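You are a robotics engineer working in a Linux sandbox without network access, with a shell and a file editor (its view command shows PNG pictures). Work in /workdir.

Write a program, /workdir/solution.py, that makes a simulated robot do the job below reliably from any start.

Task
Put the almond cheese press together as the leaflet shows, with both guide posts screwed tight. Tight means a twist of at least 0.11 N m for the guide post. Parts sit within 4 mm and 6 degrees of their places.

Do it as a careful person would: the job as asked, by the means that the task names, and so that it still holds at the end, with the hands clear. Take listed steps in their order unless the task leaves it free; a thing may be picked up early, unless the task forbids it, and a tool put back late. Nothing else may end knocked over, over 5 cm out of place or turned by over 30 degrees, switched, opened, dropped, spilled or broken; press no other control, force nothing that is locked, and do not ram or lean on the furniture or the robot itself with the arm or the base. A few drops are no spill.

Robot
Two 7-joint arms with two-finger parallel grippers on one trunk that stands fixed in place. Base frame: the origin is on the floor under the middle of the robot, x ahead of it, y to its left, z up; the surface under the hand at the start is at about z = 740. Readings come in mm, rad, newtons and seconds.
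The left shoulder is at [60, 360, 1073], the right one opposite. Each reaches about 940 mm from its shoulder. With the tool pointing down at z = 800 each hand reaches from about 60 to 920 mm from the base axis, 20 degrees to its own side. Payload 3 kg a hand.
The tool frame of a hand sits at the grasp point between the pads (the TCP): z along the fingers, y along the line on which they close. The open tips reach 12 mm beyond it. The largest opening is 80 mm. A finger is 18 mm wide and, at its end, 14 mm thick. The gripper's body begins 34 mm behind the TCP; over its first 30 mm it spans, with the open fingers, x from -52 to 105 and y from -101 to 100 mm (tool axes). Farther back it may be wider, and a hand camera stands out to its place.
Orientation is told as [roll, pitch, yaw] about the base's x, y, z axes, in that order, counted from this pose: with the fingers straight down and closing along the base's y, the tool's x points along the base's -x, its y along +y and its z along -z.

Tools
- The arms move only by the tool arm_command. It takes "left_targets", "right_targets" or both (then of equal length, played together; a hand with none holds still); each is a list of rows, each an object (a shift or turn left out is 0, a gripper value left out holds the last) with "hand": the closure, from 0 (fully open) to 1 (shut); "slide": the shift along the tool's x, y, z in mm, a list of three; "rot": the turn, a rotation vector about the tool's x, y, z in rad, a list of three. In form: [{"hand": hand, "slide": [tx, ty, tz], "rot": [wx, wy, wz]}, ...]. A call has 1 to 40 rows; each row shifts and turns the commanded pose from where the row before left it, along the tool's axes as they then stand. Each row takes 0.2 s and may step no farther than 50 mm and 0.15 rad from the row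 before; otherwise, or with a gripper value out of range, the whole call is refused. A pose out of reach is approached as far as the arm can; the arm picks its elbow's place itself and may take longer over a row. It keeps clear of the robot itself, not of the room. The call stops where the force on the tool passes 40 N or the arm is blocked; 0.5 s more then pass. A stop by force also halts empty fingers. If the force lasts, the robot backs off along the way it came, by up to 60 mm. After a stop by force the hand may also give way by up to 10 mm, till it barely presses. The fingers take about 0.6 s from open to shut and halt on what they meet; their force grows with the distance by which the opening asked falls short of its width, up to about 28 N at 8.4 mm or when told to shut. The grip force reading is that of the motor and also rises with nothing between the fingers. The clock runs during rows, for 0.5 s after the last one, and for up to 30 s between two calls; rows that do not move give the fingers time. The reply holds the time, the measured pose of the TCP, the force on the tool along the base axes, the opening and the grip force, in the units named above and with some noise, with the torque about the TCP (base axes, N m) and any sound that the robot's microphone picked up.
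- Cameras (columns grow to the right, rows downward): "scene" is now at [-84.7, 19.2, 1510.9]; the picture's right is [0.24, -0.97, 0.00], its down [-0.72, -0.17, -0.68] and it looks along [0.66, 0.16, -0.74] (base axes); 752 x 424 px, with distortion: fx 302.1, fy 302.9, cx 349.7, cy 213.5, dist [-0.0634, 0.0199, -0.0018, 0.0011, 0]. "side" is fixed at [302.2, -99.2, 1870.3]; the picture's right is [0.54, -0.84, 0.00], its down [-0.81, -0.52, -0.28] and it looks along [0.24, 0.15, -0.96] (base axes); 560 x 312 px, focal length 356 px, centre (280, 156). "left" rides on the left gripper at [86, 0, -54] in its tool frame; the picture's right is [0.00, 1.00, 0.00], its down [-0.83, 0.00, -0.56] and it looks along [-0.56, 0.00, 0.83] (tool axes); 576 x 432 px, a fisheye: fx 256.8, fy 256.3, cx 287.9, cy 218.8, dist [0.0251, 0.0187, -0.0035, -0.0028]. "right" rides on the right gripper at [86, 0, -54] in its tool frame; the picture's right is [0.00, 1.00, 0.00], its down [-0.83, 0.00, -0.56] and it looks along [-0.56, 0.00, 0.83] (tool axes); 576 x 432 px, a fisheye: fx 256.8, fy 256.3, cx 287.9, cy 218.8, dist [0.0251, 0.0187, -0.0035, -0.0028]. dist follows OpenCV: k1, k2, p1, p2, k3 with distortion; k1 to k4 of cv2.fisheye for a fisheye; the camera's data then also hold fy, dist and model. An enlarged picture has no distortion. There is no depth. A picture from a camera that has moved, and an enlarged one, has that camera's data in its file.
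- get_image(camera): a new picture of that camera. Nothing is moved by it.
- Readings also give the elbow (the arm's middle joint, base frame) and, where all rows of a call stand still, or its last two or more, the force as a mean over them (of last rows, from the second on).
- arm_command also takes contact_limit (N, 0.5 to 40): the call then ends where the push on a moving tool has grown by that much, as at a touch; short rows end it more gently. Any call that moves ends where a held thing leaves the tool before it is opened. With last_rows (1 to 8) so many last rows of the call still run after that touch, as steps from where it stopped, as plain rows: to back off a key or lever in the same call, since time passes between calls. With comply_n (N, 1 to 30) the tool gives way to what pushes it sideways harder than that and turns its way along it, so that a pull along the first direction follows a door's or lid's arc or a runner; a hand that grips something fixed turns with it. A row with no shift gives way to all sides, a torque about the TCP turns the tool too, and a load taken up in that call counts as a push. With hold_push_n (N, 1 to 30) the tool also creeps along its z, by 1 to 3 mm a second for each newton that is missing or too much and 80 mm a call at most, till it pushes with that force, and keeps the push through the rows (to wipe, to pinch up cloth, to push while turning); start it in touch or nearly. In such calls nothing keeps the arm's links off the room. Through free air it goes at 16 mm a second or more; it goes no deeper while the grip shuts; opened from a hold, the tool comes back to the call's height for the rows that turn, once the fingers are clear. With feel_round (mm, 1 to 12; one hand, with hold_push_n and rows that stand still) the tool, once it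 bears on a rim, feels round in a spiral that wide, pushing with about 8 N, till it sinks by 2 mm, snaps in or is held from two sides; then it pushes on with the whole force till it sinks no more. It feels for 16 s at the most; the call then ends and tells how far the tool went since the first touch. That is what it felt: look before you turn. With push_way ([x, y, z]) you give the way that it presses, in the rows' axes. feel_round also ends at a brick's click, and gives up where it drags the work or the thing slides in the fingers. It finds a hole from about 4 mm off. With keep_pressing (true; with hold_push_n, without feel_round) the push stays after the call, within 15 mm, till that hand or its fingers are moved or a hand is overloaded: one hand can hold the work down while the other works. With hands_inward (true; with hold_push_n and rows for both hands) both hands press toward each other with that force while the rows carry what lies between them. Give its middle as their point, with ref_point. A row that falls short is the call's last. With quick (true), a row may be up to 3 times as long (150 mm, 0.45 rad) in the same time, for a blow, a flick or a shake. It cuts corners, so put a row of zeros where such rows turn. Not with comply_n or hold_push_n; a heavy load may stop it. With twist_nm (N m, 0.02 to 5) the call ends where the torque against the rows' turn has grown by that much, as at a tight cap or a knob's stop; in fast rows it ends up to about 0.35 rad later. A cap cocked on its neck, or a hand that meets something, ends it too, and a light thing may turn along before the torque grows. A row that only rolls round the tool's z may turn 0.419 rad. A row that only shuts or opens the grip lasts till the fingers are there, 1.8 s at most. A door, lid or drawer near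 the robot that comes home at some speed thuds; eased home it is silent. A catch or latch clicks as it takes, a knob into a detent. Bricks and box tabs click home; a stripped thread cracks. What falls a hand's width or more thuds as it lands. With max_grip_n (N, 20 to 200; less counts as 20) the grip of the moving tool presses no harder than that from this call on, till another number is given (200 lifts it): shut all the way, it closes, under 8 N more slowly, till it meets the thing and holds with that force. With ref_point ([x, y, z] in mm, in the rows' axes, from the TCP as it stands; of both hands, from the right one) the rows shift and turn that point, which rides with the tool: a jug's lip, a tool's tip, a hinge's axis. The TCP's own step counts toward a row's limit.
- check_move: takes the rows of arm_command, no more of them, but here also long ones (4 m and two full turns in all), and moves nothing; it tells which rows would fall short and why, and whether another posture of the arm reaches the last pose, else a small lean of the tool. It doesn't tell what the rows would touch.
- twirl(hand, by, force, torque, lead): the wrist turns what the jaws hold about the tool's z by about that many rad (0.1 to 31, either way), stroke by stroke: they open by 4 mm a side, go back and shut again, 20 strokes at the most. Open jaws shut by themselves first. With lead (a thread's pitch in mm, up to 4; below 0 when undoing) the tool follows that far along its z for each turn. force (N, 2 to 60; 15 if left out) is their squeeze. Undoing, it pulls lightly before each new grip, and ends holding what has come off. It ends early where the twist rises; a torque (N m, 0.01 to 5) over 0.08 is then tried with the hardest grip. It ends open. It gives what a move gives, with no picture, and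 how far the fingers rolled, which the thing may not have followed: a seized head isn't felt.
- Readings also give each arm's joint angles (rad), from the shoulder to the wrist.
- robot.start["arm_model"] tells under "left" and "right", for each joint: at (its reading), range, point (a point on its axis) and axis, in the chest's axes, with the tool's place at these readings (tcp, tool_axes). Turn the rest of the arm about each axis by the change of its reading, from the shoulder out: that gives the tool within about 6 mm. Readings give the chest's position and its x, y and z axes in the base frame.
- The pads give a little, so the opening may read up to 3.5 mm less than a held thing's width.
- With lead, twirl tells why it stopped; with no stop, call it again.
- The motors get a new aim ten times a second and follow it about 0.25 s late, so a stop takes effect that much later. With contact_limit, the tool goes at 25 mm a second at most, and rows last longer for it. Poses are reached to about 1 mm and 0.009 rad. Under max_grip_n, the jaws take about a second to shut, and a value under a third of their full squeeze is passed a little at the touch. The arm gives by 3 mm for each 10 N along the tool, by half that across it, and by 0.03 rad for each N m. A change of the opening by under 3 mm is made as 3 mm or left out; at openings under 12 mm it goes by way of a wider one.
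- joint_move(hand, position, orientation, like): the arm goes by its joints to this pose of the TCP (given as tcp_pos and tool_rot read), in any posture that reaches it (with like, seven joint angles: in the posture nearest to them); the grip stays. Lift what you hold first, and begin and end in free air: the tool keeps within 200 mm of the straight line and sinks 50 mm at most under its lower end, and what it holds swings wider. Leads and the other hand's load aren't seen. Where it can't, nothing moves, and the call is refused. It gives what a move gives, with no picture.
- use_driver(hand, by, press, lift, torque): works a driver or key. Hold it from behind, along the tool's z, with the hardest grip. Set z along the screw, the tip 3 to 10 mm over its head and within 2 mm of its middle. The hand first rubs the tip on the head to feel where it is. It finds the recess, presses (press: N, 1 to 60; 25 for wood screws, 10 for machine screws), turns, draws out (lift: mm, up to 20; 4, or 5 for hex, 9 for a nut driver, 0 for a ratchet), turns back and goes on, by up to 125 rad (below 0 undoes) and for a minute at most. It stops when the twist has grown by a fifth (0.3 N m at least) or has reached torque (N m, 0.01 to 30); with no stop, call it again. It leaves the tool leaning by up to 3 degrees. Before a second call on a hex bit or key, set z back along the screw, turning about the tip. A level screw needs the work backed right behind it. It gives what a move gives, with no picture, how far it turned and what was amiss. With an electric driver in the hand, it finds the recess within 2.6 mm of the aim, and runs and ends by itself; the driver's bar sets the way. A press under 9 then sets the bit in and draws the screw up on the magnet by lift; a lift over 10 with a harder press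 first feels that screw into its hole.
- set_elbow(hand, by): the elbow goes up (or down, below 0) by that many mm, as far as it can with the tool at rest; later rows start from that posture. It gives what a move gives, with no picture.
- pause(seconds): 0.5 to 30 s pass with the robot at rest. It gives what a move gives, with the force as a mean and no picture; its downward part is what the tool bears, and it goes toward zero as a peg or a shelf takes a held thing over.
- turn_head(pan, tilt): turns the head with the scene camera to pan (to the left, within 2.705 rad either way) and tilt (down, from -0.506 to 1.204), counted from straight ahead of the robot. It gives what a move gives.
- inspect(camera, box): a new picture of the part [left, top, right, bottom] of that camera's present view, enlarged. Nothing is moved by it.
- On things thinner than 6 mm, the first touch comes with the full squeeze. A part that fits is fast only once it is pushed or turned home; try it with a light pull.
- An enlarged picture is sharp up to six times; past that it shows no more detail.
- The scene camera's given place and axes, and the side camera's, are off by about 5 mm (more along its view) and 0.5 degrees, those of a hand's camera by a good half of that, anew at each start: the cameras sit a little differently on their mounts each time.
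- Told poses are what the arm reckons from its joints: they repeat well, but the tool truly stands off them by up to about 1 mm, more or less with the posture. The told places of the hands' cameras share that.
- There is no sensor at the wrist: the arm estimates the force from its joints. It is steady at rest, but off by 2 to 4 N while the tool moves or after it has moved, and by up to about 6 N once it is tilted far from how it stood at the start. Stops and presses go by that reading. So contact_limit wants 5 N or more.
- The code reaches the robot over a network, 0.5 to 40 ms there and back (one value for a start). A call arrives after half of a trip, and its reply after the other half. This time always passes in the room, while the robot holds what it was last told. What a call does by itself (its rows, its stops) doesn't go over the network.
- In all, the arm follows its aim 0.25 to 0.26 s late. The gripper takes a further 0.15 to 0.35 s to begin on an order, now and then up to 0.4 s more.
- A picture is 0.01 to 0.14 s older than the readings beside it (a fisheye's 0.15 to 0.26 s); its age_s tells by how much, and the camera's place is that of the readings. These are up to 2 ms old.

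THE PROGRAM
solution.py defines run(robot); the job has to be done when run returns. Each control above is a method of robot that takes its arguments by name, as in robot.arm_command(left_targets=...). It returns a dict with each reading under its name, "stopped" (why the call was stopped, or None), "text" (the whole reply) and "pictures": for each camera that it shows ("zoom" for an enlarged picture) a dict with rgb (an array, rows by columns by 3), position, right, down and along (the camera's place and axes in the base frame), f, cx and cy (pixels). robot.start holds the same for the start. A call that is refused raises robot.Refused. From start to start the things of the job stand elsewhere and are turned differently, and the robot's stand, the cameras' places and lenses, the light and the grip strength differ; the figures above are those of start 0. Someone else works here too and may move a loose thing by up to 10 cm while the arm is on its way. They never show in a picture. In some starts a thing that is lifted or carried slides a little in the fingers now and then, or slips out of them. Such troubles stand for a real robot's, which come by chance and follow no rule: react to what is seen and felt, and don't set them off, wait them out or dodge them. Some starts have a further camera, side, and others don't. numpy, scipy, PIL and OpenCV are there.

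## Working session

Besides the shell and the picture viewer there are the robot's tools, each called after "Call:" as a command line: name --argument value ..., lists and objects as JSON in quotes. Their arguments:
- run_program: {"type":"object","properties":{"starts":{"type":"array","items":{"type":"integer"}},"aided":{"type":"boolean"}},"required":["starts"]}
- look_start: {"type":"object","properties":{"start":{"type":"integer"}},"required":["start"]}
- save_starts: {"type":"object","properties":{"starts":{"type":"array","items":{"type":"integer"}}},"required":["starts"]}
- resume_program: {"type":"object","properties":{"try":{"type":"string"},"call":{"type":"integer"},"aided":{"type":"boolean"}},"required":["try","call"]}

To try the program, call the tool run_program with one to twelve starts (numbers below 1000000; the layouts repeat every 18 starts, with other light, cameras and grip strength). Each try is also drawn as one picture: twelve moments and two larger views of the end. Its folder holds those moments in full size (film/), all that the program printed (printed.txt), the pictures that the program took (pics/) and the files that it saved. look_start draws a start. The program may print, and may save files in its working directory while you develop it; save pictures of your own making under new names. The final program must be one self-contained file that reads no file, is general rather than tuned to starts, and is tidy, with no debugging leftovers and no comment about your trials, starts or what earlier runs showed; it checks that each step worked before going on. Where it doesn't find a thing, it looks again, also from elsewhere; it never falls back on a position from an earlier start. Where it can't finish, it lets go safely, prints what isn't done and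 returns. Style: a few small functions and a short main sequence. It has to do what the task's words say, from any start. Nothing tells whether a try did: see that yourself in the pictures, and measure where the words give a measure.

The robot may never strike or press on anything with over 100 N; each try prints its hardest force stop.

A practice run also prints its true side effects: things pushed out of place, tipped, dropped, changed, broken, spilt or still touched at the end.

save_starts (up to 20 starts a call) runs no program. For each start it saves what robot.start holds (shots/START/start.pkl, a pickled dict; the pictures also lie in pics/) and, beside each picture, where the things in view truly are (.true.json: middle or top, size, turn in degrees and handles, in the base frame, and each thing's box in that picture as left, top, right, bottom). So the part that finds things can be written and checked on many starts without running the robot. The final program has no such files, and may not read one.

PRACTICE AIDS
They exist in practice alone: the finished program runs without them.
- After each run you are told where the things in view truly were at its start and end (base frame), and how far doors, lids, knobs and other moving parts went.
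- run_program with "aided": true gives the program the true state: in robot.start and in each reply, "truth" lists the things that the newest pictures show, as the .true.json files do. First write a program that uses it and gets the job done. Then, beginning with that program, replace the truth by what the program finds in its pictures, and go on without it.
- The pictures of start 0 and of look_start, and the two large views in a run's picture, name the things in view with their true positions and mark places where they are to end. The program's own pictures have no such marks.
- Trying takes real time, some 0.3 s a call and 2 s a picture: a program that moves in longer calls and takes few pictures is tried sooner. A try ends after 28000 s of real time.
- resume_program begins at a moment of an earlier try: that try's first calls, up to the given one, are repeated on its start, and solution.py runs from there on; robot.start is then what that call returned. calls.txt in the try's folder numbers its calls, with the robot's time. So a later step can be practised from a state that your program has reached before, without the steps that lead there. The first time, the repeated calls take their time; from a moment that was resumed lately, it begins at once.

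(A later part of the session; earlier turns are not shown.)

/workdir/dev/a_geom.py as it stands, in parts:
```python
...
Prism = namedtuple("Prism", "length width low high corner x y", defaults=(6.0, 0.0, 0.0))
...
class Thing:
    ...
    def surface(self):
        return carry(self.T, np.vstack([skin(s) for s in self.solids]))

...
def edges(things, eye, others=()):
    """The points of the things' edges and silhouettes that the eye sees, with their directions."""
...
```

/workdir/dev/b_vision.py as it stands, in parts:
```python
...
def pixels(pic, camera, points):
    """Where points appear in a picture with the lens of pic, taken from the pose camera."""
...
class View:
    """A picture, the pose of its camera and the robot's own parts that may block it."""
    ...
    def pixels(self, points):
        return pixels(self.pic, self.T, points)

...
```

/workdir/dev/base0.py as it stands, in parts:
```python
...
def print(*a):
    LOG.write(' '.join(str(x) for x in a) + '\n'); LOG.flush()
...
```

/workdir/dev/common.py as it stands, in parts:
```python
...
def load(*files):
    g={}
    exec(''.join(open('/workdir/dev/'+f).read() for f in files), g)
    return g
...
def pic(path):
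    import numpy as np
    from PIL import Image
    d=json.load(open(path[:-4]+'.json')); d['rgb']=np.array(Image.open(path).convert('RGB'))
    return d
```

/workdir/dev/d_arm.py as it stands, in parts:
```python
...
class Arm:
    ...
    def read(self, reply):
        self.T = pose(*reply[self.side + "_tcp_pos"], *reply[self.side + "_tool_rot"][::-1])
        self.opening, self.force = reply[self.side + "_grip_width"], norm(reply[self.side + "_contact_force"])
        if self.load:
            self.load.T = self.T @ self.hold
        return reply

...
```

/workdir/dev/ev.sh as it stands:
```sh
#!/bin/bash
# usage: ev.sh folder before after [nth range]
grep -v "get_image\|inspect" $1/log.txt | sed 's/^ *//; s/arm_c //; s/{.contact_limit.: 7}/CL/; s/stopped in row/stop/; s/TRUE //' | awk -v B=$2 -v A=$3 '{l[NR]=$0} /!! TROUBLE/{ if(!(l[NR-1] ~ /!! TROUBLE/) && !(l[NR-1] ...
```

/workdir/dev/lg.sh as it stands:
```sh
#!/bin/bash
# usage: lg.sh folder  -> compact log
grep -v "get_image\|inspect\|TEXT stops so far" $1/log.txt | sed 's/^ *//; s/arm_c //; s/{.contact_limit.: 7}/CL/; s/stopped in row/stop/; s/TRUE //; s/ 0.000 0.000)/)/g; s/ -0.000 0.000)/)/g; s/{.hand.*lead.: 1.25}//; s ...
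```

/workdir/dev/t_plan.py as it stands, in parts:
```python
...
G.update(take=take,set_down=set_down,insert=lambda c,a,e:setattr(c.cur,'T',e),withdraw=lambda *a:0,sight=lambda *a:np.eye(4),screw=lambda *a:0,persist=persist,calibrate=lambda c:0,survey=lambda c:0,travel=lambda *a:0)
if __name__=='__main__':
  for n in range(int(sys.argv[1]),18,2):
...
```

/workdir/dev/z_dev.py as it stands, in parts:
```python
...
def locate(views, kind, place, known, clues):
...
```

```bash
cd /workdir/runs; ../dev/lg.sh 014_start105 | awk '/TROUBLE the left hand was stopped/{f=1} f' | head -120
```

```text
!! TROUBLE the left hand was stopped: stop 10 (left hand): the held thing left the tool; the commanded pose is now the measured one
!! TROUBLE the left hand was stopped: stop 10 (left hand): the held thing left the tool; the commanded pose is now the measured one
> let_go  left
> release left
#418 t751 l 1  [571.2, 69.7, 931.9] [0.003, 0.152, -1.854] F [0.7, -2.9, -0.6] w 72.2 0.1 
#419 t752 l 2  [571.4, 69.6, 992.4] [0.005, 0.152, -1.855] F [1.9, -1.7, -1.8] w 72.2 0.1 
> survey 
#420 t757 l 20  [329.2, 710.0, 1100.7] [-0.005, 0.0, 0.602] F [2.0, 0.5, -0.6] w 72.2 0.1 
> find_press   
fit143 base(696.3 161.2 740.5 | 1.537) d [0.34 -0.96 0.45 | 0.0000 0.0000 0.0108] q 0.79 like 0.69 [698.0, 162.0] z[740.0, 779.0] yaw -93.0 tilt 0 err [-1.7  -0.77]
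fit144 base(696.2 161.2 740.4 | 1.537) d [0.31 -0.83 0.40 | 0.0000 0.0000 -0.0042] q 0.78 like 0.69 [698.0, 162.0] z[740.0, 779.0] yaw -93.0 tilt 0 err [-1.82 -0.79]
fit145 base(696.4 161.2 740.3 | 1.537) d [0.03 -0.05 0.35 | 0.0000 0.0000 -0.0002] q 0.79 like 0.69 [698.0, 162.0] z[740.0, 779.0] yaw -93.0 tilt 0 err [-1.65 -0.75]
> hunt  mould
#424 t762 l 17  [440.5, 143.2, 1076.6] [0.002, 0.005, -0.513] F [1.3, -0.2, -1.4] w 72.2 0.0 
#425 t763 l 1  [441.2, 144.3, 1079.7] [0.002, 0.005, -0.513] F [1.9, -1.6, -1.5] w 72.2 0.0 
#428 t767 l 12  [637.5, 203.9, 990.5] [0.001, -0.004, -2.023] F [-0.4, -1.8, -1.4] w 72.2 0.0 
#431 t770 l 7  [519.2, 211.4, 1040.1] [0.005, -0.002, -1.211] F [0.7, -0.8, -1.3] w 72.2 0.1 
#434 t772 l 6  [441.4, 144.5, 989.7] [0.002, 0.0, -0.518] F [1.5, -0.4, -1.1] w 72.2 0.1 
#437 t775 l 6  [425.4, 42.0, 1040.7] [0.002, 0.004, 0.196] F [1.1, -0.8, -2.7] w 72.2 0.0 
#440 t777 l 7  [488.6, -55.3, 989.8] [0.001, 0.0, 0.986] F [0.8, -0.9, -3.1] w 72.2 0.1 
LOCATE hunt146 mould [571.87  70.06] 8s ('mould(487.4 82.8 783.4 | -2.950 1.284 -3.142)', 'mid', array([513.32,  87.82, 775.59]), 'tilt 106', array([0.9 , 0.8 , 0.8 , 0.87, 0.87, 0.85])) [([515.0, 89.
base(696.4 161.2 740.0 | 1.537) [698.0, 162.0] z[740.0, 779.0] yaw -93.0 tilt 0 err [-1.65 -0.75]
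post(699.7 261.2 766.0 | 1.537) [702.0, 262.0] z[766.0, 935.0] yaw -77.0 tilt 0 err [-2.26 -0.81]
post(693.0 61.3 766.0 | 1.537) [693.0, 62.0] z[766.0, 935.0] yaw -138.0 tilt 0 err [-0.03 -0.69]
tray(696.4 161.1 766.0 | -1.604) [697.0, 161.0] z[766.0, 790.0] yaw -93.0 tilt 0 err [-0.62  0.06]
mould(694.5 123.2 770.0 | -0.828) [694.0, 122.0] z[770.0, 825.0] yaw 27.0 tilt 0 err [0.47 1.18]
leaflet(868.8 140.6 742.0 | -1.548 0.000 1.047) 
board(348.4 -101.9 740.0 | 1.585) [351.0, -99.0] z[740.0, 782.0] yaw -89.0 tilt 0 err [-2.55 -2.91]
bar(484.5 151.6 740.0 | 1.269) [487.0, 153.0] z[740.0, 756.0] yaw -108.0 tilt 0 err [-2.51 -1.44]
stand(776.9 389.1 740.0 | 1.459) 
follower(545.4 -119.6 740.0 | 0.000) [546.0, -117.0] z[740.0, 815.0] yaw 74.0 tilt 0 err [-0.62 -2.59]
follower(650.6 -261.0 740.0 | 0.000) [650.0, -258.0] z[740.0, 815.0] yaw -67.0 tilt 0 err [ 0.6  -3.02]
weight(825.8 -216.4 740.0 | 0.000) [824.0, -214.0] z[740.0, 771.0] yaw 42.0 tilt 0 err [ 1.85 -2.41]
weight(817.0 -78.6 740.0 | 0.000) [816.0, -77.0] z[740.0, 771.0] yaw -43.0 tilt 0 err [ 1.05 -1.61]
mould(487.4 82.8 783.4 | -2.950 1.284 -3.142) [515.0, 89.0] z[729.0, 821.0] yaw 73.0 tilt 73 err [-27.58  -6.2 ]
> fit  mould -38
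> set_aside  mould(487.4 82.8 783.4 | -2.950 1.284 -3.142) (697.6 199.0 770.0 | -1.604)
> take  mould(487.4 82.8 783.4 | -2.950 1.284 -3.142) Plan(17.64 right g(0.0 0.0 42.0 | 0.000 -1.500 0.000) w58 from (487.4 82.8 783.4 | -2.950 1.284 -3.142) to (375.0 150.0 769.0 | 0.000 1.571 -2.356
#443 t807 r 1  [329.9, -710.1, 1099.4] [-0.004, 0.0, -0.593] F [1.7, 1.7, -0.5] w 71.5 0.1 
#444 t812 l 23  [328.3, 709.8, 1099.3] [-0.003, 0.0, 0.599] F [-0.7, -2.0, -2.3] w 72.2 0.1 
#445 t818 r 25  [528.2, 90.7, 832.4] [-0.002, 0.356, 0.187] F [0.4, 2.0, -0.1] w 71.5 0.2 
> glance  right mould(487.4 82.8 783.4 | -2.950 1.284 -3.142)
fit147 mould(488.6 82.8 782.8 | -2.947 1.284 -3.142) d [0.59 0.02 -0.14 | 0.0070 0.0000 0.0021] q 0.80 like 0.88 [515.0, 89.0] z[729.0, 821.0] yaw 73.0 tilt 73 err [-26.38  -6.24]
fit148 mould(489.2 83.1 782.4 | -2.947 1.284 3.142) d [0.72 0.22 0.89 | 0.0092 0.0000 0.0027] q 0.74 like 0.72 [515.0, 89.0] z[729.0, 821.0] yaw 73.0 tilt 73 err [-25.8  -5.9]
#450 t820 r 1  [528.6, 90.8, 831.9] [0.002, 0.354, 0.195] F [0.7, 2.2, -0.5] w 71.5 0.1 
#451 t825 r 21 CL [528.4, 91.1, 771.1] [0.001, 0.363, 0.196] F [1.5, 0.8, 1.0] w 71.5 0.0 
#452 t827 r 1  [528.5, 90.8, 770.9] [-0.007, 0.365, 0.193] F [1.2, 0.9, -0.1] w 56.6 36.0 
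#453 t828 r 4  [528.5, 91.0, 801.2] [-0.005, 0.365, 0.194] F [1.1, 1.0, -1.0] w 56.6 36.0 
> check_hold right
fit149 mould(489.5 82.5 813.1 | -2.931 1.277 -3.126) d [0.59 -1.03 0.26 | 0.0000 -0.0002 0.0001] q 0.97 like 0.79 [515.0, 89.0] z[759.0, 851.0] yaw 74.0 tilt 73 err [-25.52  -6.51]
fit150 mould(489.4 83.7 810.1 | -2.931 1.288 -3.126) d [-0.25 0.18 -0.03 | 0.0000 0.0037 0.0005] q 0.57 like 0.48 [515.0, 89.0] z[759.0, 851.0] yaw 74.0 tilt 73 err [-25.64  -5.32]
hold mould [0.32 -1.03 0.08 | 0.0001 -0.0002 0.0000] [515.0, 89.0] z[759.0, 851.0] yaw 74.0 tilt 73 err [-25.52  -6.51]
> set_down  right (375.0 150.0 769.0 | 0.000 1.571 -2.356)
#456 t830 r 1  [528.1, 90.7, 809.4] [-0.007, 0.365, 0.194] F [1.3, 1.0, -1.0] w 56.6 35.8 
#457 t834 r 17  [345.1, 178.5, 808.6] [-0.004, 0.068, 2.358] F [1.8, 0.7, 0.5] w 56.6 35.9 
#458 t834 r 1  [344.9, 179.1, 794.1] [0.002, 0.075, 2.356] F [1.4, 1.2, 0.4] w 56.6 35.8 
> check_hold right
fit151 mould(374.6 148.9 794.2 | -1.250 1.566 2.677) d [0.13 1.16 -0.56 | -0.0000 0.0001 -0.0000] q 0.94 like 0.74 [355.0, 169.0] z[755.0, 834.0] yaw -136.0 tilt 90 err [ 19.56 -20.07]
fit152 mould(374.8 150.6 791.5 | 2.753 1.566 0.397) d [0.69 -0.20 0.52 | -0.0000 0.0069 -0.0003] q 0.56 like 0.46 [355.0, 169.0] z[755.0, 834.0] yaw -136.0 tilt 90 err [ 19.83 -18.42]
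hold mould [-0.23 0.14 -0.10 | 0.0001 -0.0001 -0.0000] [355.0, 169.0] z[755.0, 834.0] yaw -136.0 tilt 90 err [ 19.56 -20.07]
> bring_down right (375.0 150.0 769.0 | 0.000 1.571 -2.356) 0
#461 t836 r 1  [344.6, 180.1, 783.5] [-0.003, 0.068, 2.356] F [-0.2, 1.1, 0.7] w 56.6 35.9 
#462 t837 r 3  [345.1, 179.9, 772.7] [-0.004, 0.07, 2.357] F [0.5, 1.2, 1.5] w 56.6 35.4 
#463 t838 r 4 CL [346.2, 180.0, 768.6] [-0.004, 0.07, 2.357] F [0.9, 1.5, 1.7] w 56.5 35.8 stop 4 (right hand): the force on the tool changed by as much as was asked; the 
= bring_down -0.5226735417380723
> release right
#464 t840 r 1  [345.3, 179.8, 768.5] [-0.004, 0.07, 2.357] F [1.5, 1.6, 1.1] w 71.5 0.0 
#465 t840 r 2  [346.0, 179.7, 828.2] [-0.004, 0.07, 2.357] F [0.5, 0.4, -1.1] w 71.5 0.0 
> glance  right mould(375.0 150.0 769.0 | 0.000 1.571 -2.356)
fit153 mould(377.8 151.7 768.5 | 0.000 1.571 -2.352) d [0.50 0.01 0.30 | -0.0003 0.0000 0.0000] q 0.81 like 0.83 [357.0, 172.0] z[731.0, 807.0] yaw -135.0 tilt 90 err [ 20.78 -20.29]
fit154 mould(377.3 151.9 768.8 | 0.000 1.571 -2.355) d [0.19 0.17 0.50 | 0.0070 -0.0000 -0.0000] q 0.78 like 0.68 [357.0, 172.0] z[731.0, 807.0] yaw -135.0 tilt 90 err [ 20.3  -20.06]
> set_aside  mould(377.3 151.9 769.0 | 0.000 1.571 -2.355) (697.6 199.0 770.0 | -1.604)
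> take  mould(377.3 151.9 769.0 | 0.000 1.571 -2.355) Plan(11.42 right g(0.0 0.0 42.0 | 0.000 -0.750 0.000) w58 from (377.3 151.9 769.0 | 0.000 1.571 -2.355) to (550.0 0.0 740.0 | 2.094))
#470 t848 r 1  [345.8, 179.8, 828.3] [-0.004, 0.07, 2.357] F [0.5, 0.3, -0.6] w 71.5 0.1 
#471 t850 r 6  [347.9, 181.9, 829.2] [0.005, 0.813, 2.355] F [1.1, 1.6, 3.0] w 71.5 0.1 
> glance  right mould(377.3 151.9 769.0 | 0.000 1.571 -2.355)
fit155 mould(377.4 151.7 769.6 | 0.000 1.571 -2.356) d [-0.63 0.13 -0.24 | 0.0086 -0.0000 -0.0000] q 1.00 like 0.90 [357.0, 172.0] z[731.0, 807.0] yaw -135.0 tilt 90 err [ 20.37 -20.33]
fit156 mould(376.9 151.7 768.9 | 0.000 1.571 -2.354) d [0.10 0.33 0.34 | 0.0117 -0.0000 -0.0000] q 0.94 like 0.84 [357.0, 172.0] z[731.0, 807.0] yaw -135.0 tilt 90 err [ 19.9  -20.33]
#476 t852 r 1  [347.2, 181.6, 829.4] [0.002, 0.827, 2.355] F [1.0, 1.5, 3.6] w 71.5 0.0 
#477 t857 r 21 CL [346.9, 181.0, 768.0] [-0.002, 0.822, 2.36] F [1.7, 0.4, 4.7] w 71.5 0.1 
#478 t859 r 1  [346.9, 181.1, 768.1] [-0.003, 0.822, 2.358] F [1.8, 0.4, 4.7] w 57.4 36.1 
#479 t860 r 4  [347.2, 181.3, 798.4] [-0.002, 0.82, 2.359] F [0.9, -0.2, 2.0] w 57.4 35.9 
> check_hold right
fit157 mould(376.9 151.2 798.3 | 1.335 1.569 -1.025) d [0.76 0.33 -0.34 | -0.0000 -0.0001 -0.0000] q 0.95 like 0.81 [357.0, 171.0] z[761.0, 837.0] yaw -135.0 tilt 90 err [ 19.92 -19.79]
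fit158 mould(377.5 150.6 798.5 | 1.356 1.569 -1.004) d [0.18 0.32 -0.06 | -0.0005 -0.0154 -0.0005] q 0.78 like 0.71 [357.0, 171.0] z[761.0, 837.0] yaw -135.0 tilt 90 err [ 20.5  -20.35]
hold mould [-0.35 0.33 -0.17 | -0.0001 -0.0001 0.0000] [357.0, 171.0] z[761.0, 837.0] yaw -135.0 tilt 90 err [ 19.92 -19.79]
> set_down  right (550.0 0.0 740.0 | 2.094)
#482 t862 r 1  [347.6, 180.6, 828.8] [-0.002, 0.82, 2.358] F [2.5, -0.3, 3.0] w 57.4 35.3 
#483 t865 r 13  [549.5, 0.6, 827.8] [0.005, -0.752, 2.087] F [0.9, 1.5, -2.0] w 57.4 36.4 
#484 t866 r 1  [550.1, -0.0, 807.4] [-0.005, -0.747, 2.096] F [0.5, 1.1, -1.5] w 57.4 36.5 
> check_hold right
fit159 mould(550.6 -1.5 764.7 | 2.090 0.003 -0.004) d [-1.23 -0.04 0.20 | -0.0001 0.0002 -0.0001] q 0.92 like 0.63 [550.0, -1.0] z[765.0, 820.0] yaw -83.0 tilt 180 err [ 0.63 -0.47]
fit160 mould(550.8 -1.7 764.5 | 2.091 0.016 -0.004) d [-0.91 -0.05 -0.02 | 0.0002 -0.0021 0.0002] q 0.92 like 0.63 [550.0, -1.0] z[765.0, 820.0] yaw -83.0 tilt 180 err [ 0.79 -0.73]
hold mould [-1.11 0.29 0.81 | -0.0001 0.0001 0.0000] [550.0, -1.0] z[765.0, 820.0] yaw -83.0 tilt 180 err [ 0.63 -0.47]
> bring_down right (550.0 0.0 740.0 | 2.094) 0
#487 t867 r 1  [550.4, 1.4, 795.8] [-0.004, -0.747, 2.103] F [-0.1, 1.6, -1.3] w 57.4 35.6 
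#488 t868 r 1  [548.6, 1.5, 797.0] [0.009, -0.758, 2.087] F [0.3, 1.8, -2.7] w 57.4 36.2 
#489 t868 r 1  [549.5, 1.2, 795.7] [-0.004, -0.752, 2.096] F [-0.8, 1.5, -1.7] w 57.4 36.2 
#490 t870 r 3  [550.1, 1.1, 786.3] [-0.004, -0.752, 2.096] F [-0.3, 1.6, -0.2] w 57.4 35.9 
#491 t871 r 4 CL [549.8, 1.2, 781.7] [-0.003, -0.751, 2.098] F [0.3, 2.0, 0.1] w 57.4 36.1 stop 4 (right hand): the force on the tool changed by as much as was asked; the 
= bring_down -0.46218285933900916
> release right
#492 t872 r 1  [549.9, 1.2, 781.7] [-0.004, -0.75, 2.096] F [0.3, 2.1, -0.6] w 72.5 0.0 
#493 t873 r 2  [549.4, 1.4, 841.7] [-0.003, -0.749, 2.096] F [1.9, 1.7, -1.7] w 72.5 0.1 
> glance  right mould(550.0 0.0 740.0 | 2.094)
fit161 mould(551.2 -0.3 739.3 | 2.094) d [1.15 -0.34 -0.72 | 0.0000 0.0000 -0.0000] q 0.63 like 0.61 [550.0, 0.0] z[740.0, 795.0] yaw -83.0 tilt 180 err [ 1.22 -0.33]
fit162 mould(551.0 -0.3 739.6 | 2.094) d [0.18 0.20 -0.43 | 0.0000 0.0000 -0.0000] q 0.53 like 0.43 [550.0, 0.0] z[740.0, 795.0] yaw -83.0 tilt 180 err [ 0.95 -0.27]
> sight  Plan(2.49 left g(0.0 0.0 42.0 | 0.000) w58 from (551.0 -0.3 740.0 | -1.309) to (697.6 199.0 770.0 | -1.081)) tray(696.4 161.1 766.0 | -1.604) 25
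#498 t876 l 1  [328.8, 710.3, 1099.1] [0.0, -0.002, 0.6] F [2.3, -1.2, -1.9] w 72.2 0.1 
#499 t877 r 1  [549.5, 1.0, 856.1] [-0.004, -0.751, 2.096] F [1.6, 1.7, -3.1] w 72.5 0.0 
#500 t879 r 6  [520.2, -149.5, 857.6] [-0.004, 0.003, 2.096] F [1.5, 2.2, 1.1] w 72.5 0.0 
#501 t883 r 21  [520.9, -149.6, 1099.5] [0.0, -0.002, -0.6] F [0.0, 0.6, -1.3] w 72.5 0.1 
#502 t888 r 17  [330.0, -711.0, 1102.0] [0.0, -0.002, -0.597] F [1.0, 0.7, -0.1] w 72.5 0.0 
#503 t892 l 19  [697.3, 198.9, 956.9] [0.0, 0.005, -1.081] F [0.4, -0.6, -0.4] w 72.2 0.0 
#504 t893 l 4  [698.2, 198.0, 837.5] [-0.003, -0.002, -1.08] F [1.0, -1.5, -0.1] w 72.2 0.1 
fit163 base(695.3 161.1 740.5 | 1.523) d [-0.09 -0.50 0.52 | 0.0000 0.0000 0.0010] q 0.63 like 0.55 [698.0, 162.0] z[740.0, 779.0] yaw -93.0 tilt 0 err [-2.66 -0.87]
fit164 tray(695.0 159.8 765.7 | -1.614) d [-0.33 -0.41 -0.27 | 0.0000 0.0000 -0.0112] q 0.70 like 0.45 [697.0, 161.0] z[766.0, 790.0] yaw -93.0 tilt 0 err [-2.03 -1.21]
> take  mould(551.0 -0.3 740.0 | 2.094) Plan(2.49 left g(0.0 0.0 42.0 | 0.000) w58 from (551.0 -0.3 740.0 | -1.309) to (696.6 197.8 770.0 | -1.091))
#509 t897 l 1  [698.1, 198.3, 837.3] [-0.004, -0.002, -1.078] F [1.4, -2.0, -0.8] w 72.2 0.2 
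#510 t898 l 3  [697.4, 198.9, 926.9] [-0.002, -0.007, -1.079] F [0.8, -2.2, -1.8] w 72.2 0.1 
```

```bash
cd /workdir/dev; free -g; nproc; cat /sys/fs/cgroup/memory.max /sys/fs/cgroup/memory.peak 2>/dev/null; cat /sys/fs/cgroup/memory.events 2>/dev/null; dmesg 2>/dev/null | tail -3; cat common.py; cat > t_hunt.py <<'EOF'
import sys, pickle
from common import *
S = load()
globals().update({k: v for k, v in vars(S).items() if not k.startswith('__')}) if not isinstance(S, dict) else globals().update(S)
def unpack(ts): return [Thing(k, T, [Prism(*s) for s in ss]) for k, T, ss in ts]
def hunt_data(f):
    d = pickle.load(open(f, 'rb'))
    views = []
    for p, T, b in d['views']:
        v = View(p, np.eye(4), unpack(b)); v.T = T; v.eye = T[:3, 3]; views.append(v)
    return views, d['kind'], d['place'], unpack(d['known']), unpack(d['clues']), d['truth']
def crop(views, part, name, draw=True, size=300):
    ims = []
    for v in views:
        uv = v.pixels(part.surface()); c = (uv.min(0) + uv.max(0)) / 2; r = (uv.max(0) - uv.min(0)).max() * 0.7
        M = np.array([[size / 2 / r, 0, size / 2 - c[0] * size / 2 / r], [0, size / 2 / r, size / 2 - c[1] * size / 2 / r]])
        im = cv2.warpAffine(v.pic['rgb'], M, (size, size), flags=cv2.INTER_CUBIC)
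        if draw:
            for u in v.edges([part])[1]: cv2.circle(im, tuple(int(x) for x in M @ [*u, 1]), 1, (255, 0, 255), -1)
        ims.append(im)
    cv2.imwrite(name, np.hstack(ims)[..., ::-1])
    return np.hstack(ims)
if __name__ == '__main__':
    views, kind, place, known, clues, truth = hunt_data(sys.argv[1])
    part = locate(views, kind, place, known, clues)
    print(part.T, [q for q in truth if kind in q['name']])
    cv2.imwrite('/tmp/h.png', np.vstack([crop(views, part, '/tmp/h.png', False), crop(views, part, '/tmp/h.png')])[..., ::-1])
EOF
/usr/bin/time -v python3 t_hunt.py ../runs/014_start105/hunt146.pkl 2>&1 | grep -v "^\s" ; ls ../runs/014*/hunt*
```

```text
               total        used        free      shared  buff/cache   available
Mem:               3           0           3           0           0           3
Swap:              0           0           0
2
import json, glob, pickle, time, sys
NAMES={'press base':'base','drip tray':'tray','cheese mould':'mould','follower':'follower','iron weight':'weight','pressing board':'board','tie bar':'bar','guide post':'post','peg block':'stand','cheese press leaflet':'leaflet'}
def load(*files):
    g={}
    exec(''.join(open('/workdir/dev/'+f).read() for f in files), g)
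    return g
def truth(n):
    things={}
    for f in glob.glob(f'/workdir/shots/{n%18}/pics/*.true.json'):
        for t in json.load(open(f))['things']:
            if t['name'] in NAMES: things[(t['name'],tuple(t['centre']))]=t
    return list(things.values())

def pic(path):
    import numpy as np
    from PIL import Image
    d=json.load(open(path[:-4]+'.json')); d['rgb']=np.array(Image.open(path).convert('RGB'))
    return d
bash: line 145: /usr/bin/time: No such file or directory
../runs/014_start100/hunt140.pkl
../runs/014_start100/hunt144.pkl
../runs/014_start101/hunt119.pkl
../runs/014_start102/hunt148.pkl
../runs/014_start102/hunt152.pkl
../runs/014_start102/hunt156.pkl
../runs/014_start102/hunt160.pkl
../runs/014_start102/hunt164.pkl
../runs/014_start102/hunt171.pkl
../runs/014_start102/hunt175.pkl
../runs/014_start102/hunt179.pkl
../runs/014_start102/hunt183.pkl
../runs/014_start102/hunt190.pkl
../runs/014_start102/hunt194.pkl
../runs/014_start102/hunt198.pkl
../runs/014_start102/hunt202.pkl
../runs/014_start102/hunt209.pkl
../runs/014_start102/hunt213.pkl
../runs/014_start102/hunt217.pkl
../runs/014_start102/hunt221.pkl
../runs/014_start102/hunt228.pkl
../runs/014_start102/hunt232.pkl
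../runs/014_start102/hunt236.pkl
../runs/014_start102/hunt240.pkl
../runs/014_start102/hunt247.pkl
../runs/014_start102/hunt251.pkl
../runs/014_start102/hunt255.pkl
../runs/014_start102/hunt259.pkl
../runs/014_start102/hunt266.pkl
../runs/014_start102/hunt270.pkl
../runs/014_start102/hunt274.pkl
../runs/014_start102/hunt278.pkl
../runs/014_start104/hunt024.pkl
../runs/014_start104/hunt137.pkl
../runs/014_start104/hunt143.pkl
../runs/014_start104/hunt149.pkl
../runs/014_start104/hunt155.pkl
../runs/014_start104/hunt161.pkl
../runs/014_start104/hunt167.pkl
../runs/014_start104/hunt173.pkl
../runs/014_start105/hunt104.pkl
../runs/014_start105/hunt122.pkl
../runs/014_start105/hunt146.pkl
../runs/014_start105/hunt215.pkl
../runs/014_start106/hunt139.pkl
../runs/014_start107/hunt104.pkl
../runs/014_start107/hunt197.pkl
../runs/014_start110/hunt071.pkl
../runs/014_start110/hunt075.pkl
../runs/014_start110/hunt079.pkl
../runs/014_start110/hunt083.pkl
../runs/014_start110/hunt087.pkl
../runs/014_start110/hunt094.pkl
../runs/014_start110/hunt098.pkl
../runs/014_start110/hunt102.pkl
../runs/014_start111/hunt024.pkl
../runs/014_start111/hunt135.pkl
```

```bash
cd /workdir/dev; python3 - <<'EOF'
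s=open('t_hunt.py').read()
s=s.replace('''S = load()
globals().update({k: v for k, v in vars(S).items() if not k.startswith('__')}) if not isinstance(S, dict) else globals().update(S)''','''exec(''.join(open('/workdir/dev/' + f).read() for f in 'a_geom.py b_vision.py c_find.py d_arm.py e_cell.py f_plan.py g_job.py'.split()))''')
s+='''    import resource; print('peak MB', resource.getrusage(resource.RUSAGE_SELF).ru_maxrss / 1024)
'''
open('t_hunt.py','w').write(s)
EOF
python3 t_hunt.py ../runs/014_start105/hunt146.pkl
```

```text
[[-2.77315798e-01 -1.90530341e-01  9.41697476e-01  4.87419843e+02]
 [-5.38230414e-02  9.81681307e-01  1.82770050e-01  8.27974473e+01]
 [-9.59270050e-01 -1.38777878e-17 -2.82490658e-01  7.83355818e+02]
 [ 0.00000000e+00  0.00000000e+00  0.00000000e+00  1.00000000e+00]] [{'name': 'cheese mould', 'centre': [515.0, 89.0, 775.0], 'size': [58.0, 58.0, 55.0], 'yaw': 73.0, 'tilt': 73, 'foot_top_z': [729.0, 821.0]}, {'name': 'cheese mould', 'centre': [694.0, 122.0, 797.0], 'size': [58.0, 58.0, 55.0], 'yaw': 27.0, 'tilt': 0, 'foot_top_z': [770.0, 825.0]}]
peak MB 208.1484375
```

View /tmp/h.png

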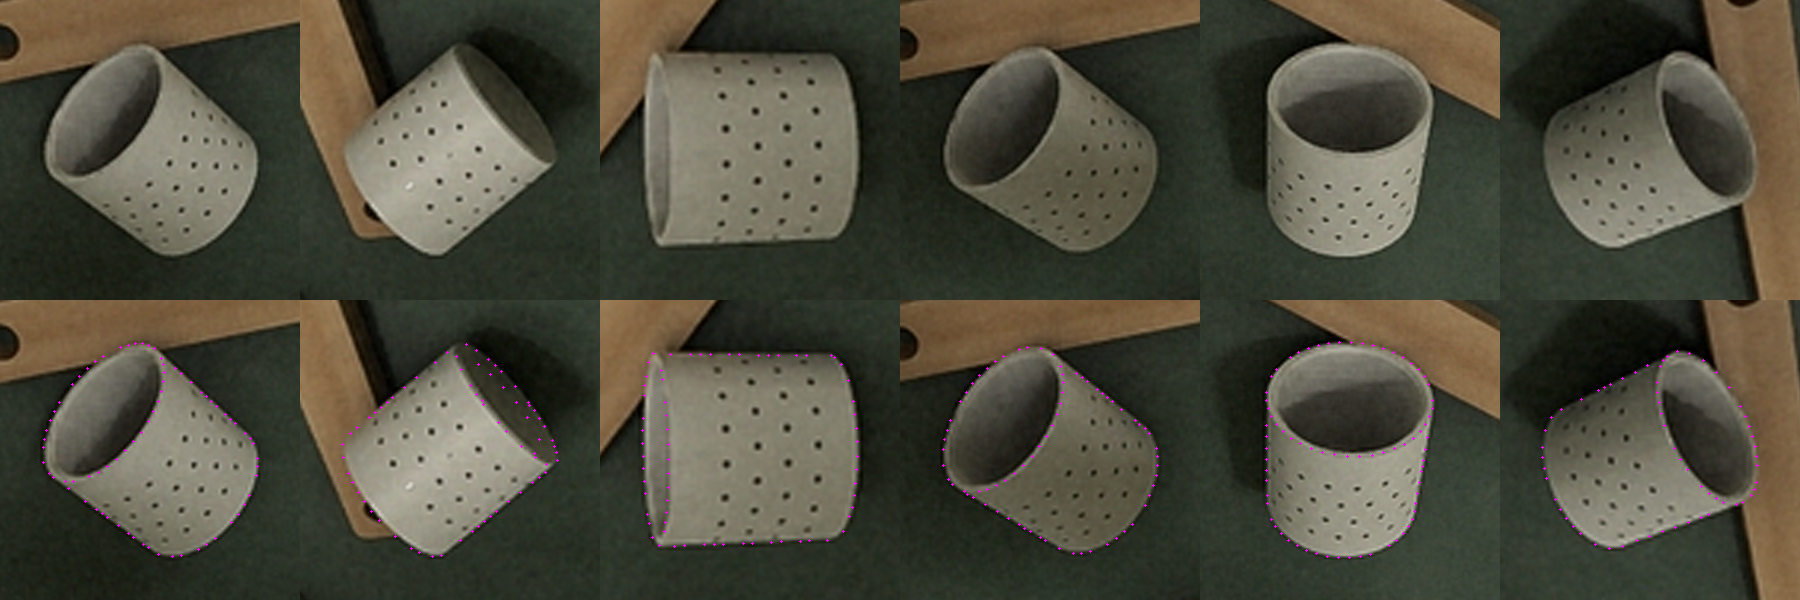

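```bash
cd /workdir/runs; ../dev/ev.sh 014_start105 7 1 7 8; ../dev/ev.sh 014_start107 7 1 5 6;  ../dev/ev.sh 014_start100 7 1 2 2
```

```text
----- 7
#755 t1181 l 21 CL [697.8, 198.9, 896.6] [-0.002, -0.026, -1.096] F [0.4, -0.9, -1.4] w 22.7 36.0 stop 4 (left hand): the force on the tool changed by as much as was asked; the c
= bring_down 50.865521218645085
> check_hold left
fit287 follower(695.9 197.7 825.1 | -1.096 -0.002 -0.001) d [0.32 -0.07 0.24 | 0.0001 0.0000 0.0000] q 0.83 like 0.53 [698.0, 199.0] z[825.0, 900.0] yaw 107.0 tilt 0 err [-2.06 -1.28]
fit288 follower(696.0 197.6 824.9 | -1.096 0.000 -0.001) d [-0.01 -0.07 0.01 | -0.0000 -0.0127 0.0000] q 0.84 like 0.53 [698.0, 199.0] z[825.0, 900.0] yaw 107.0 tilt 0 err [-2.02 -1.36]
hold follower [-0.07 -2.06 -1.50 | 0.0008 0.0239 0.0000] [698.0, 199.0] z[825.0, 900.0] yaw 107.0 tilt 0 err [-2.06 -1.28]
#758 t1183 l 5  [697.9, 198.5, 921.1] [-0.002, -0.028, -1.096] F [-0.2, -2.2, -0.5] w 22.7 36.3 
!! TROUBLE the follower does not go home
!! TROUBLE the follower does not go home
----- 8
TEXT left hand out of reach, approached as far as the arm can: row 10 (row 10: joint 1 at its end (1 is at the shoulder); short by 19.0 mm and 0.035 rad)
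#788 t1221 l 2  [566.2, -73.4, 958.2] [0.005, 0.002, -1.572] F [0.3, -2.4, -1.1] w 37.8 0.2 
TEXT left hand out of reach, approached as far as the arm can: row 1 (row 1: joint 1 at its end (1 is at the shoulder); short by 25.0 mm and 0.035 rad)
#789 t1222 l 2  [566.1, -73.5, 958.3] [0.005, 0.0, -1.572] F [0.3, -2.3, -1.1] w 37.8 0.0 
TEXT left hand out of reach, approached as far as the arm can: row 1 (row 1: joint 1 at its end (1 is at the shoulder); short by 25.0 mm and 0.052 rad)
#790 t1222 l 2  [566.1, -73.5, 958.3] [0.005, 0.0, -1.572] F [0.5, -2.4, -1.2] w 37.8 0.0 
TEXT left hand out of reach, approached as far as the arm can: row 1 (row 1: joint 1 at its end (1 is at the shoulder); short by 25.0 mm and 0.052 rad)
!! TROUBLE the left hand fell short
!! TROUBLE the left hand fell short
----- 5
> check_hold left
TEXT stops so far: 1, the hardest at 40 N
fit269 board(659.0 161.9 853.1 | -1.621 0.002 0.002) d [0.05 0.51 -0.02 | 0.0001 -0.0000 0.0008] q 0.19 like 0.13 [658.0, 163.0] z[848.0, 899.0] yaw -93.0 tilt 2 err [ 0.98 -1.1 ]
fit270 board(658.7 158.9 845.4 | -1.615 -0.061 0.001) d [0.53 0.38 -0.39 | -0.0003 -0.0027 0.0067] q 0.36 like 0.18 [658.0, 163.0] z[848.0, 899.0] yaw -93.0 tilt 2 err [ 0.71 -4.1 ]
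hold board [-0.18 0.00 -0.30 | 0.0000 0.0000 0.0000] [658.0, 163.0] z[848.0, 899.0] yaw -93.0 tilt 2 err [ 0.47 -1.02]
#642 t1045 l 18  [658.0, 138.5, 976.4] [0.004, 0.0, -1.625] F [-0.1, 0.2, -2.3] w 51.8 23.8 
TEXT stops so far: 1, the hardest at 40 N
!! TROUBLE the board does not go home
!! TROUBLE the board does not go home
----- 6
TEXT left hand out of reach, approached as far as the arm can: row 11 (row 11: joint 1 at its end (1 is at the shoulder); short by 18.0 mm and 0.0 rad) / stops so far: 1, the hardest at 40 N
#671 t1082 l 1  [399.9, -111.0, 923.7] [0.002, 0.003, -1.526] F [0.1, -0.3, 0.1] w 65.7 0.0 
TEXT left hand out of reach, approached as far as the arm can: row 1 (row 1: joint 1 at its end (1 is at the shoulder); short by 17.0 mm and 0.0 rad) / stops so far: 1, the hardest at 40 N
#672 t1083 l 1  [399.9, -111.0, 923.7] [0.002, 0.003, -1.526] F [0.1, -0.3, 0.0] w 65.7 0.1 
TEXT left hand out of reach, approached as far as the arm can: row 1 (row 1: joint 1 at its end (1 is at the shoulder); short by 17.0 mm and 0.0 rad) / stops so far: 1, the hardest at 40 N
#673 t1084 l 1  [398.7, -111.8, 923.5] [0.001, -0.003, -1.525] F [0.6, -0.9, -1.1] w 65.7 0.0 
TEXT left hand out of reach, approached as far as the arm can: row 1 (row 1: joint 1 at its end (1 is at the shoulder); short by 17.0 mm and 0.0 rad) / stops so far: 1, the hardest at 40 N
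!! TROUBLE the left hand fell short
!! TROUBLE the left hand fell short
----- 2
TEXT right hand out of reach, approached as far as the arm can: row 6 (row 6: the arm would meet the other arm; short by 22.0 mm and 0.0 rad)
#399 t753 r 3  [226.1, 230.8, 945.3] [0.006, 0.0, 1.969] F [3.6, 0.6, -0.1] w 0.0 28.0 
TEXT right hand out of reach, approached as far as the arm can: row 1 (row 1: the arm would meet the other arm; short by 30.0 mm and 0.0 rad)
#400 t754 r 3  [226.1, 230.9, 945.3] [0.006, 0.0, 1.969] F [3.6, 0.4, -0.1] w 0.0 27.3 
TEXT right hand out of reach, approached as far as the arm can: row 1 (row 1: the arm would meet the other arm; short by 30.0 mm and 0.0 rad)
#401 t754 r 3  [226.1, 230.8, 945.3] [0.006, 0.0, 1.969] F [3.6, 0.4, -0.1] w 0.0 27.8 
TEXT right hand out of reach, approached as far as the arm can: row 1 (row 1: the arm would meet the other arm; short by 30.0 mm and 0.0 rad)
!! TROUBLE the right hand fell short
!! TROUBLE the right hand fell short
```

```bash
cd /workdir/runs; ../dev/lg.sh 014_start107 190 | awk '/> fit  board/{f=1} f' | head -62 | tail -60
```

```text
#444 t788 l 1  [329.8, 709.9, 1099.7] [0.002, -0.002, 0.6] F [0.5, 0.5, -1.5] w 66.0 0.0 
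#445 t789 r 2  [656.7, 124.4, 963.9] [0.002, 0.002, 2.059] F [-0.7, 0.2, -1.9] w 38.1 0.1 
#446 t796 r 26  [330.1, -708.7, 1097.5] [0.0, 0.003, -0.602] F [-0.6, -0.8, -1.5] w 38.1 0.1 
#447 t797 r 1  [329.3, -711.0, 1100.1] [0.0, 0.004, -0.6] F [0.0, -0.4, -1.5] w 38.1 0.0 
#448 t803 l 20  [658.5, 141.5, 977.6] [0.002, -0.002, -1.613] F [0.9, -2.0, -0.8] w 66.0 0.0 
#449 t804 l 1  [656.7, 138.0, 974.1] [0.002, -0.002, -1.613] F [0.8, -0.8, 1.0] w 66.0 0.1 
fit161 base(659.3 162.4 740.0 | 1.516) d [0.14 0.50 0.04 | 0.0000 0.0000 0.0042] q 0.74 like 0.71 [657.0, 163.0] z[740.0, 779.0] yaw -93.0 tilt 0 err [ 2.3  -0.65]
fit162 post(664.9 262.4 766.4 | 1.516) d [0.17 -0.19 0.36 | 0.0000 0.0000 -0.0004] q 0.83 like 0.57 [661.0, 263.0] z[766.0, 935.0] yaw -77.0 tilt 0 err [ 3.93 -0.63]
> take  board(374.8 -100.5 740.0 | 1.577) Plan(3.84 left g(24.0 0.0 16.0 | 0.000) w52 from (374.8 -100.5 740.0 | -1.565) to (659.5 162.5 849.0 | -1.626))
#454 t808 l 1  [656.7, 138.1, 974.3] [0.002, -0.002, -1.613] F [0.7, -0.7, 0.9] w 66.0 0.1 
#455 t811 l 12  [374.5, -123.7, 921.5] [-0.003, 0.005, -1.571] F [1.1, 0.4, -0.6] w 66.0 0.0 
#456 t812 l 4  [374.6, -124.5, 816.3] [-0.003, 0.002, -1.562] F [0.4, -0.3, -0.4] w 66.0 0.2 
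> glance  left board(374.8 -100.5 740.0 | -1.565)
fit163 board(376.1 -100.7 739.5 | -1.578) d [0.21 -0.17 -0.49 | 0.0000 0.0000 -0.0076] q 0.97 like 0.77 [374.0, -100.0] z[740.0, 782.0] yaw -90.0 tilt 0 err [ 2.1  -0.71]
fit164 board(376.3 -100.8 739.5 | -1.577) d [0.09 0.24 -0.54 | 0.0000 0.0000 0.0058] q 0.95 like 0.75 [374.0, -100.0] z[740.0, 782.0] yaw -90.0 tilt 0 err [ 2.34 -0.8 ]
#461 t814 l 1  [376.1, -125.0, 816.2] [0.007, -0.003, -1.58] F [0.8, -0.3, 0.0] w 66.0 0.1 
#462 t819 l 21 CL [375.8, -124.9, 756.3] [-0.002, -0.003, -1.579] F [0.9, 0.5, 0.3] w 66.0 0.1 
#463 t821 l 1  [375.8, -124.9, 756.3] [-0.002, -0.003, -1.573] F [0.1, 0.3, 0.9] w 51.8 23.9 
#464 t822 l 4  [376.7, -124.3, 785.6] [-0.003, 0.003, -1.573] F [0.7, -0.2, -1.8] w 51.8 24.2 
> check_hold left
fit165 board(377.4 -100.6 769.4 | -1.576 0.002 -0.003) d [0.35 0.75 0.08 | 0.0000 0.0000 -0.0029] q 0.30 like 0.17 [376.0, -100.0] z[769.0, 812.0] yaw -90.0 tilt 0 err [ 1.36 -0.61]
fit166 board(376.6 -101.7 762.5 | -1.577 0.020 -0.004) d [0.15 0.05 0.30 | -0.0014 0.0026 -0.0039] q 0.33 like 0.17 [376.0, -100.0] z[769.0, 812.0] yaw -90.0 tilt 0 err [ 0.63 -1.66]
hold board [-0.10 0.00 -0.30 | 0.0000 0.0000 0.0000] [376.0, -100.0] z[769.0, 812.0] yaw -90.0 tilt 0 err [ 0.6  -0.26]
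> insert  left (659.5 162.5 849.0 | -1.626)
#467 t824 l 3  [376.1, -124.9, 875.6] [-0.003, 0.003, -1.573] F [1.1, -1.2, -2.1] w 51.8 23.7 
#468 t827 l 8  [446.6, 118.8, 932.2] [-0.007, -0.002, -1.6] F [0.8, -0.6, -2.4] w 51.8 23.6 
#469 t828 l 7  [658.2, 137.7, 977.3] [0.009, 0.0, -1.628] F [0.6, 1.2, -1.2] w 51.8 24.2 
> check_hold left
fit167 board(660.2 162.2 960.7 | -1.635 0.000 0.011) d [-0.40 0.68 0.01 | -0.0002 -0.0000 -0.0067] q 0.26 like 0.13 [659.0, 162.0] z[960.0, 1004.0] yaw -93.0 tilt 1 err [1.16 0.22]
fit168 board(659.7 160.8 953.7 | -1.630 0.010 0.010) d [-0.42 0.24 0.46 | -0.0007 0.0097 -0.0021] q 0.33 like 0.15 [659.0, 162.0] z[960.0, 1004.0] yaw -93.0 tilt 1 err [ 0.72 -1.25]
hold board [-0.10 0.00 -0.30 | 0.0000 0.0000 0.0000] [659.0, 162.0] z[960.0, 1004.0] yaw -93.0 tilt 1 err [ 0.46 -0.15]
fit169 base(659.3 162.4 740.0 | 1.516) d [0.00 -0.00 0.00 | 0.0000 0.0000 0.0000] q 0.00 like 0.00 [657.0, 163.0] z[740.0, 779.0] yaw -93.0 tilt 0 err [ 2.3  -0.65]
fit170 base(699.3 162.4 740.0 | 1.511) d [0.00 0.00 0.00 | 0.0000 0.0000 0.0000] q 0.00 like 0.00 [657.0, 163.0] z[740.0, 779.0] yaw -93.0 tilt 0 err [42.3  -0.65]
fit171 base(659.3 202.4 740.0 | 1.511) d [0.00 -0.00 0.00 | 0.0000 0.0000 0.0000] q 0.00 like 0.00 [657.0, 163.0] z[740.0, 779.0] yaw -93.0 tilt 0 err [ 2.3  39.35]
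fit172 base(619.3 162.4 740.0 | 1.511) d [0.00 0.00 0.00 | 0.0000 0.0000 0.0000] q 0.00 like 0.00 [657.0, 163.0] z[740.0, 779.0] yaw -93.0 tilt 0 err [-37.7   -0.65]
fit173 base(659.3 122.4 740.0 | 1.511) d [0.00 -0.00 0.00 | 0.0000 0.0000 0.0000] q 0.00 like 0.00 [657.0, 163.0] z[740.0, 779.0] yaw -93.0 tilt 0 err [  2.3  -40.65]
LOADED board shift [0. 0.] like 0.00 sight 0.00 off-like [0. 0. 0. 0.]
> bring_down left (659.5 162.5 849.0 | -1.626) 86
#474 t832 l 1  [657.8, 138.5, 965.6] [0.002, -0.002, -1.629] F [0.7, -1.1, -2.4] w 51.8 23.8 
#475 t833 l 3  [657.9, 138.6, 955.1] [0.002, -0.002, -1.629] F [0.4, -0.2, -1.8] w 51.8 24.0 
#476 t836 l 32 CL [658.5, 138.0, 932.1] [0.0, 0.0, -1.63] F [0.8, -0.5, -0.5] w 51.8 24.2 stop 10 (left hand): the force on the tool changed by as much as was asked; the 
= bring_down 66.80109448981477
> check_hold left
fit174 board(660.7 162.2 915.6 | -1.633 0.000 -0.000) d [-0.19 0.81 -0.19 | -0.0000 0.0002 -0.0031] q 0.27 like 0.17 [660.0, 163.0] z[915.0, 958.0] yaw -93.0 tilt 0 err [ 0.74 -0.79]
fit175 board(660.1 160.6 908.9 | -1.630 0.004 -0.001) d [-0.10 0.28 0.61 | -0.0014 0.0038 0.0005] q 0.34 like 0.15 [660.0, 163.0] z[915.0, 958.0] yaw -93.0 tilt 0 err [ 0.12 -2.35]
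hold board [-0.10 0.00 -0.30 | 0.0000 0.0000 0.0000] [660.0, 163.0] z[915.0, 958.0] yaw -93.0 tilt 0 err [-0.07 -0.94]
#479 t838 l 8  [658.0, 138.3, 976.2] [0.0, -0.002, -1.629] F [1.2, -0.2, -1.5] w 51.8 24.1 
> check_hold left
fit176 board(660.3 162.5 959.7 | -1.635 -0.002 0.002) d [-0.19 0.74 -0.09 | -0.0001 -0.0001 -0.0061] q 0.24 like 0.14 [659.0, 163.0] z[960.0, 1002.0] yaw -93.0 tilt 0 err [ 1.29 -0.53]
fit177 board(659.8 161.4 953.0 | -1.635 0.020 0.002) d [-0.34 0.28 0.33 | -0.0004 0.0066 -0.0063] q 0.34 like 0.14 [659.0, 163.0] z[960.0, 1002.0] yaw -93.0 tilt 0 err [ 0.77 -1.62]
hold board [-0.10 0.00 -0.30 | 0.0000 0.0000 0.0000] [659.0, 163.0] z[960.0, 1002.0] yaw -93.0 tilt 0 err [ 0.53 -0.67]
fit178 base(659.3 162.4 740.0 | 1.516) d [0.00 -0.00 0.00 | 0.0000 0.0000 0.0000] q 0.00 like 0.00 [657.0, 163.0] z[740.0, 779.0] yaw -93.0 tilt 0 err [ 2.3  -0.65]
fit179 base(699.3 162.4 740.0 | 1.511) d [0.00 0.00 0.00 | 0.0000 0.0000 0.0000] q 0.00 like 0.00 [657.0, 163.0] z[740.0, 779.0] yaw -93.0 tilt 0 err [42.3  -0.65]
fit180 base(659.3 202.4 740.0 | 1.511) d [0.00 -0.00 0.00 | 0.0000 0.0000 0.0000] q 0.00 like 0.00 [657.0, 163.0] z[740.0, 779.0] yaw -93.0 tilt 0 err [ 2.3  39.35]
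fit181 base(619.3 162.4 740.0 | 1.511) d [0.00 0.00 0.00 | 0.0000 0.0000 0.0000] q 0.00 like 0.00 [657.0, 163.0] z[740.0, 779.0] yaw -93.0 tilt 0 err [-37.7   -0.65]
fit182 base(659.3 122.4 740.0 | 1.511) d [0.00 -0.00 0.00 | 0.0000 0.0000 0.0000] q 0.00 like 0.00 [657.0, 163.0] z[740.0, 779.0] yaw -93.0 tilt 0 err [  2.3  -40.65]
LOADED board shift [0. 0.] like 0.00 sight 0.00 off-like [0. 0. 0. 0.]
> bring_down left (659.5 162.5 849.0 | -1.626) 86
#484 t842 l 1  [658.5, 138.3, 965.4] [-0.009, 0.004, -1.628] F [0.1, -0.5, -0.8] w 51.8 23.9 
#485 t843 l 3  [657.7, 137.9, 955.2] [-0.009, 0.004, -1.628] F [0.9, -0.2, -1.0] w 51.8 24.0 
```

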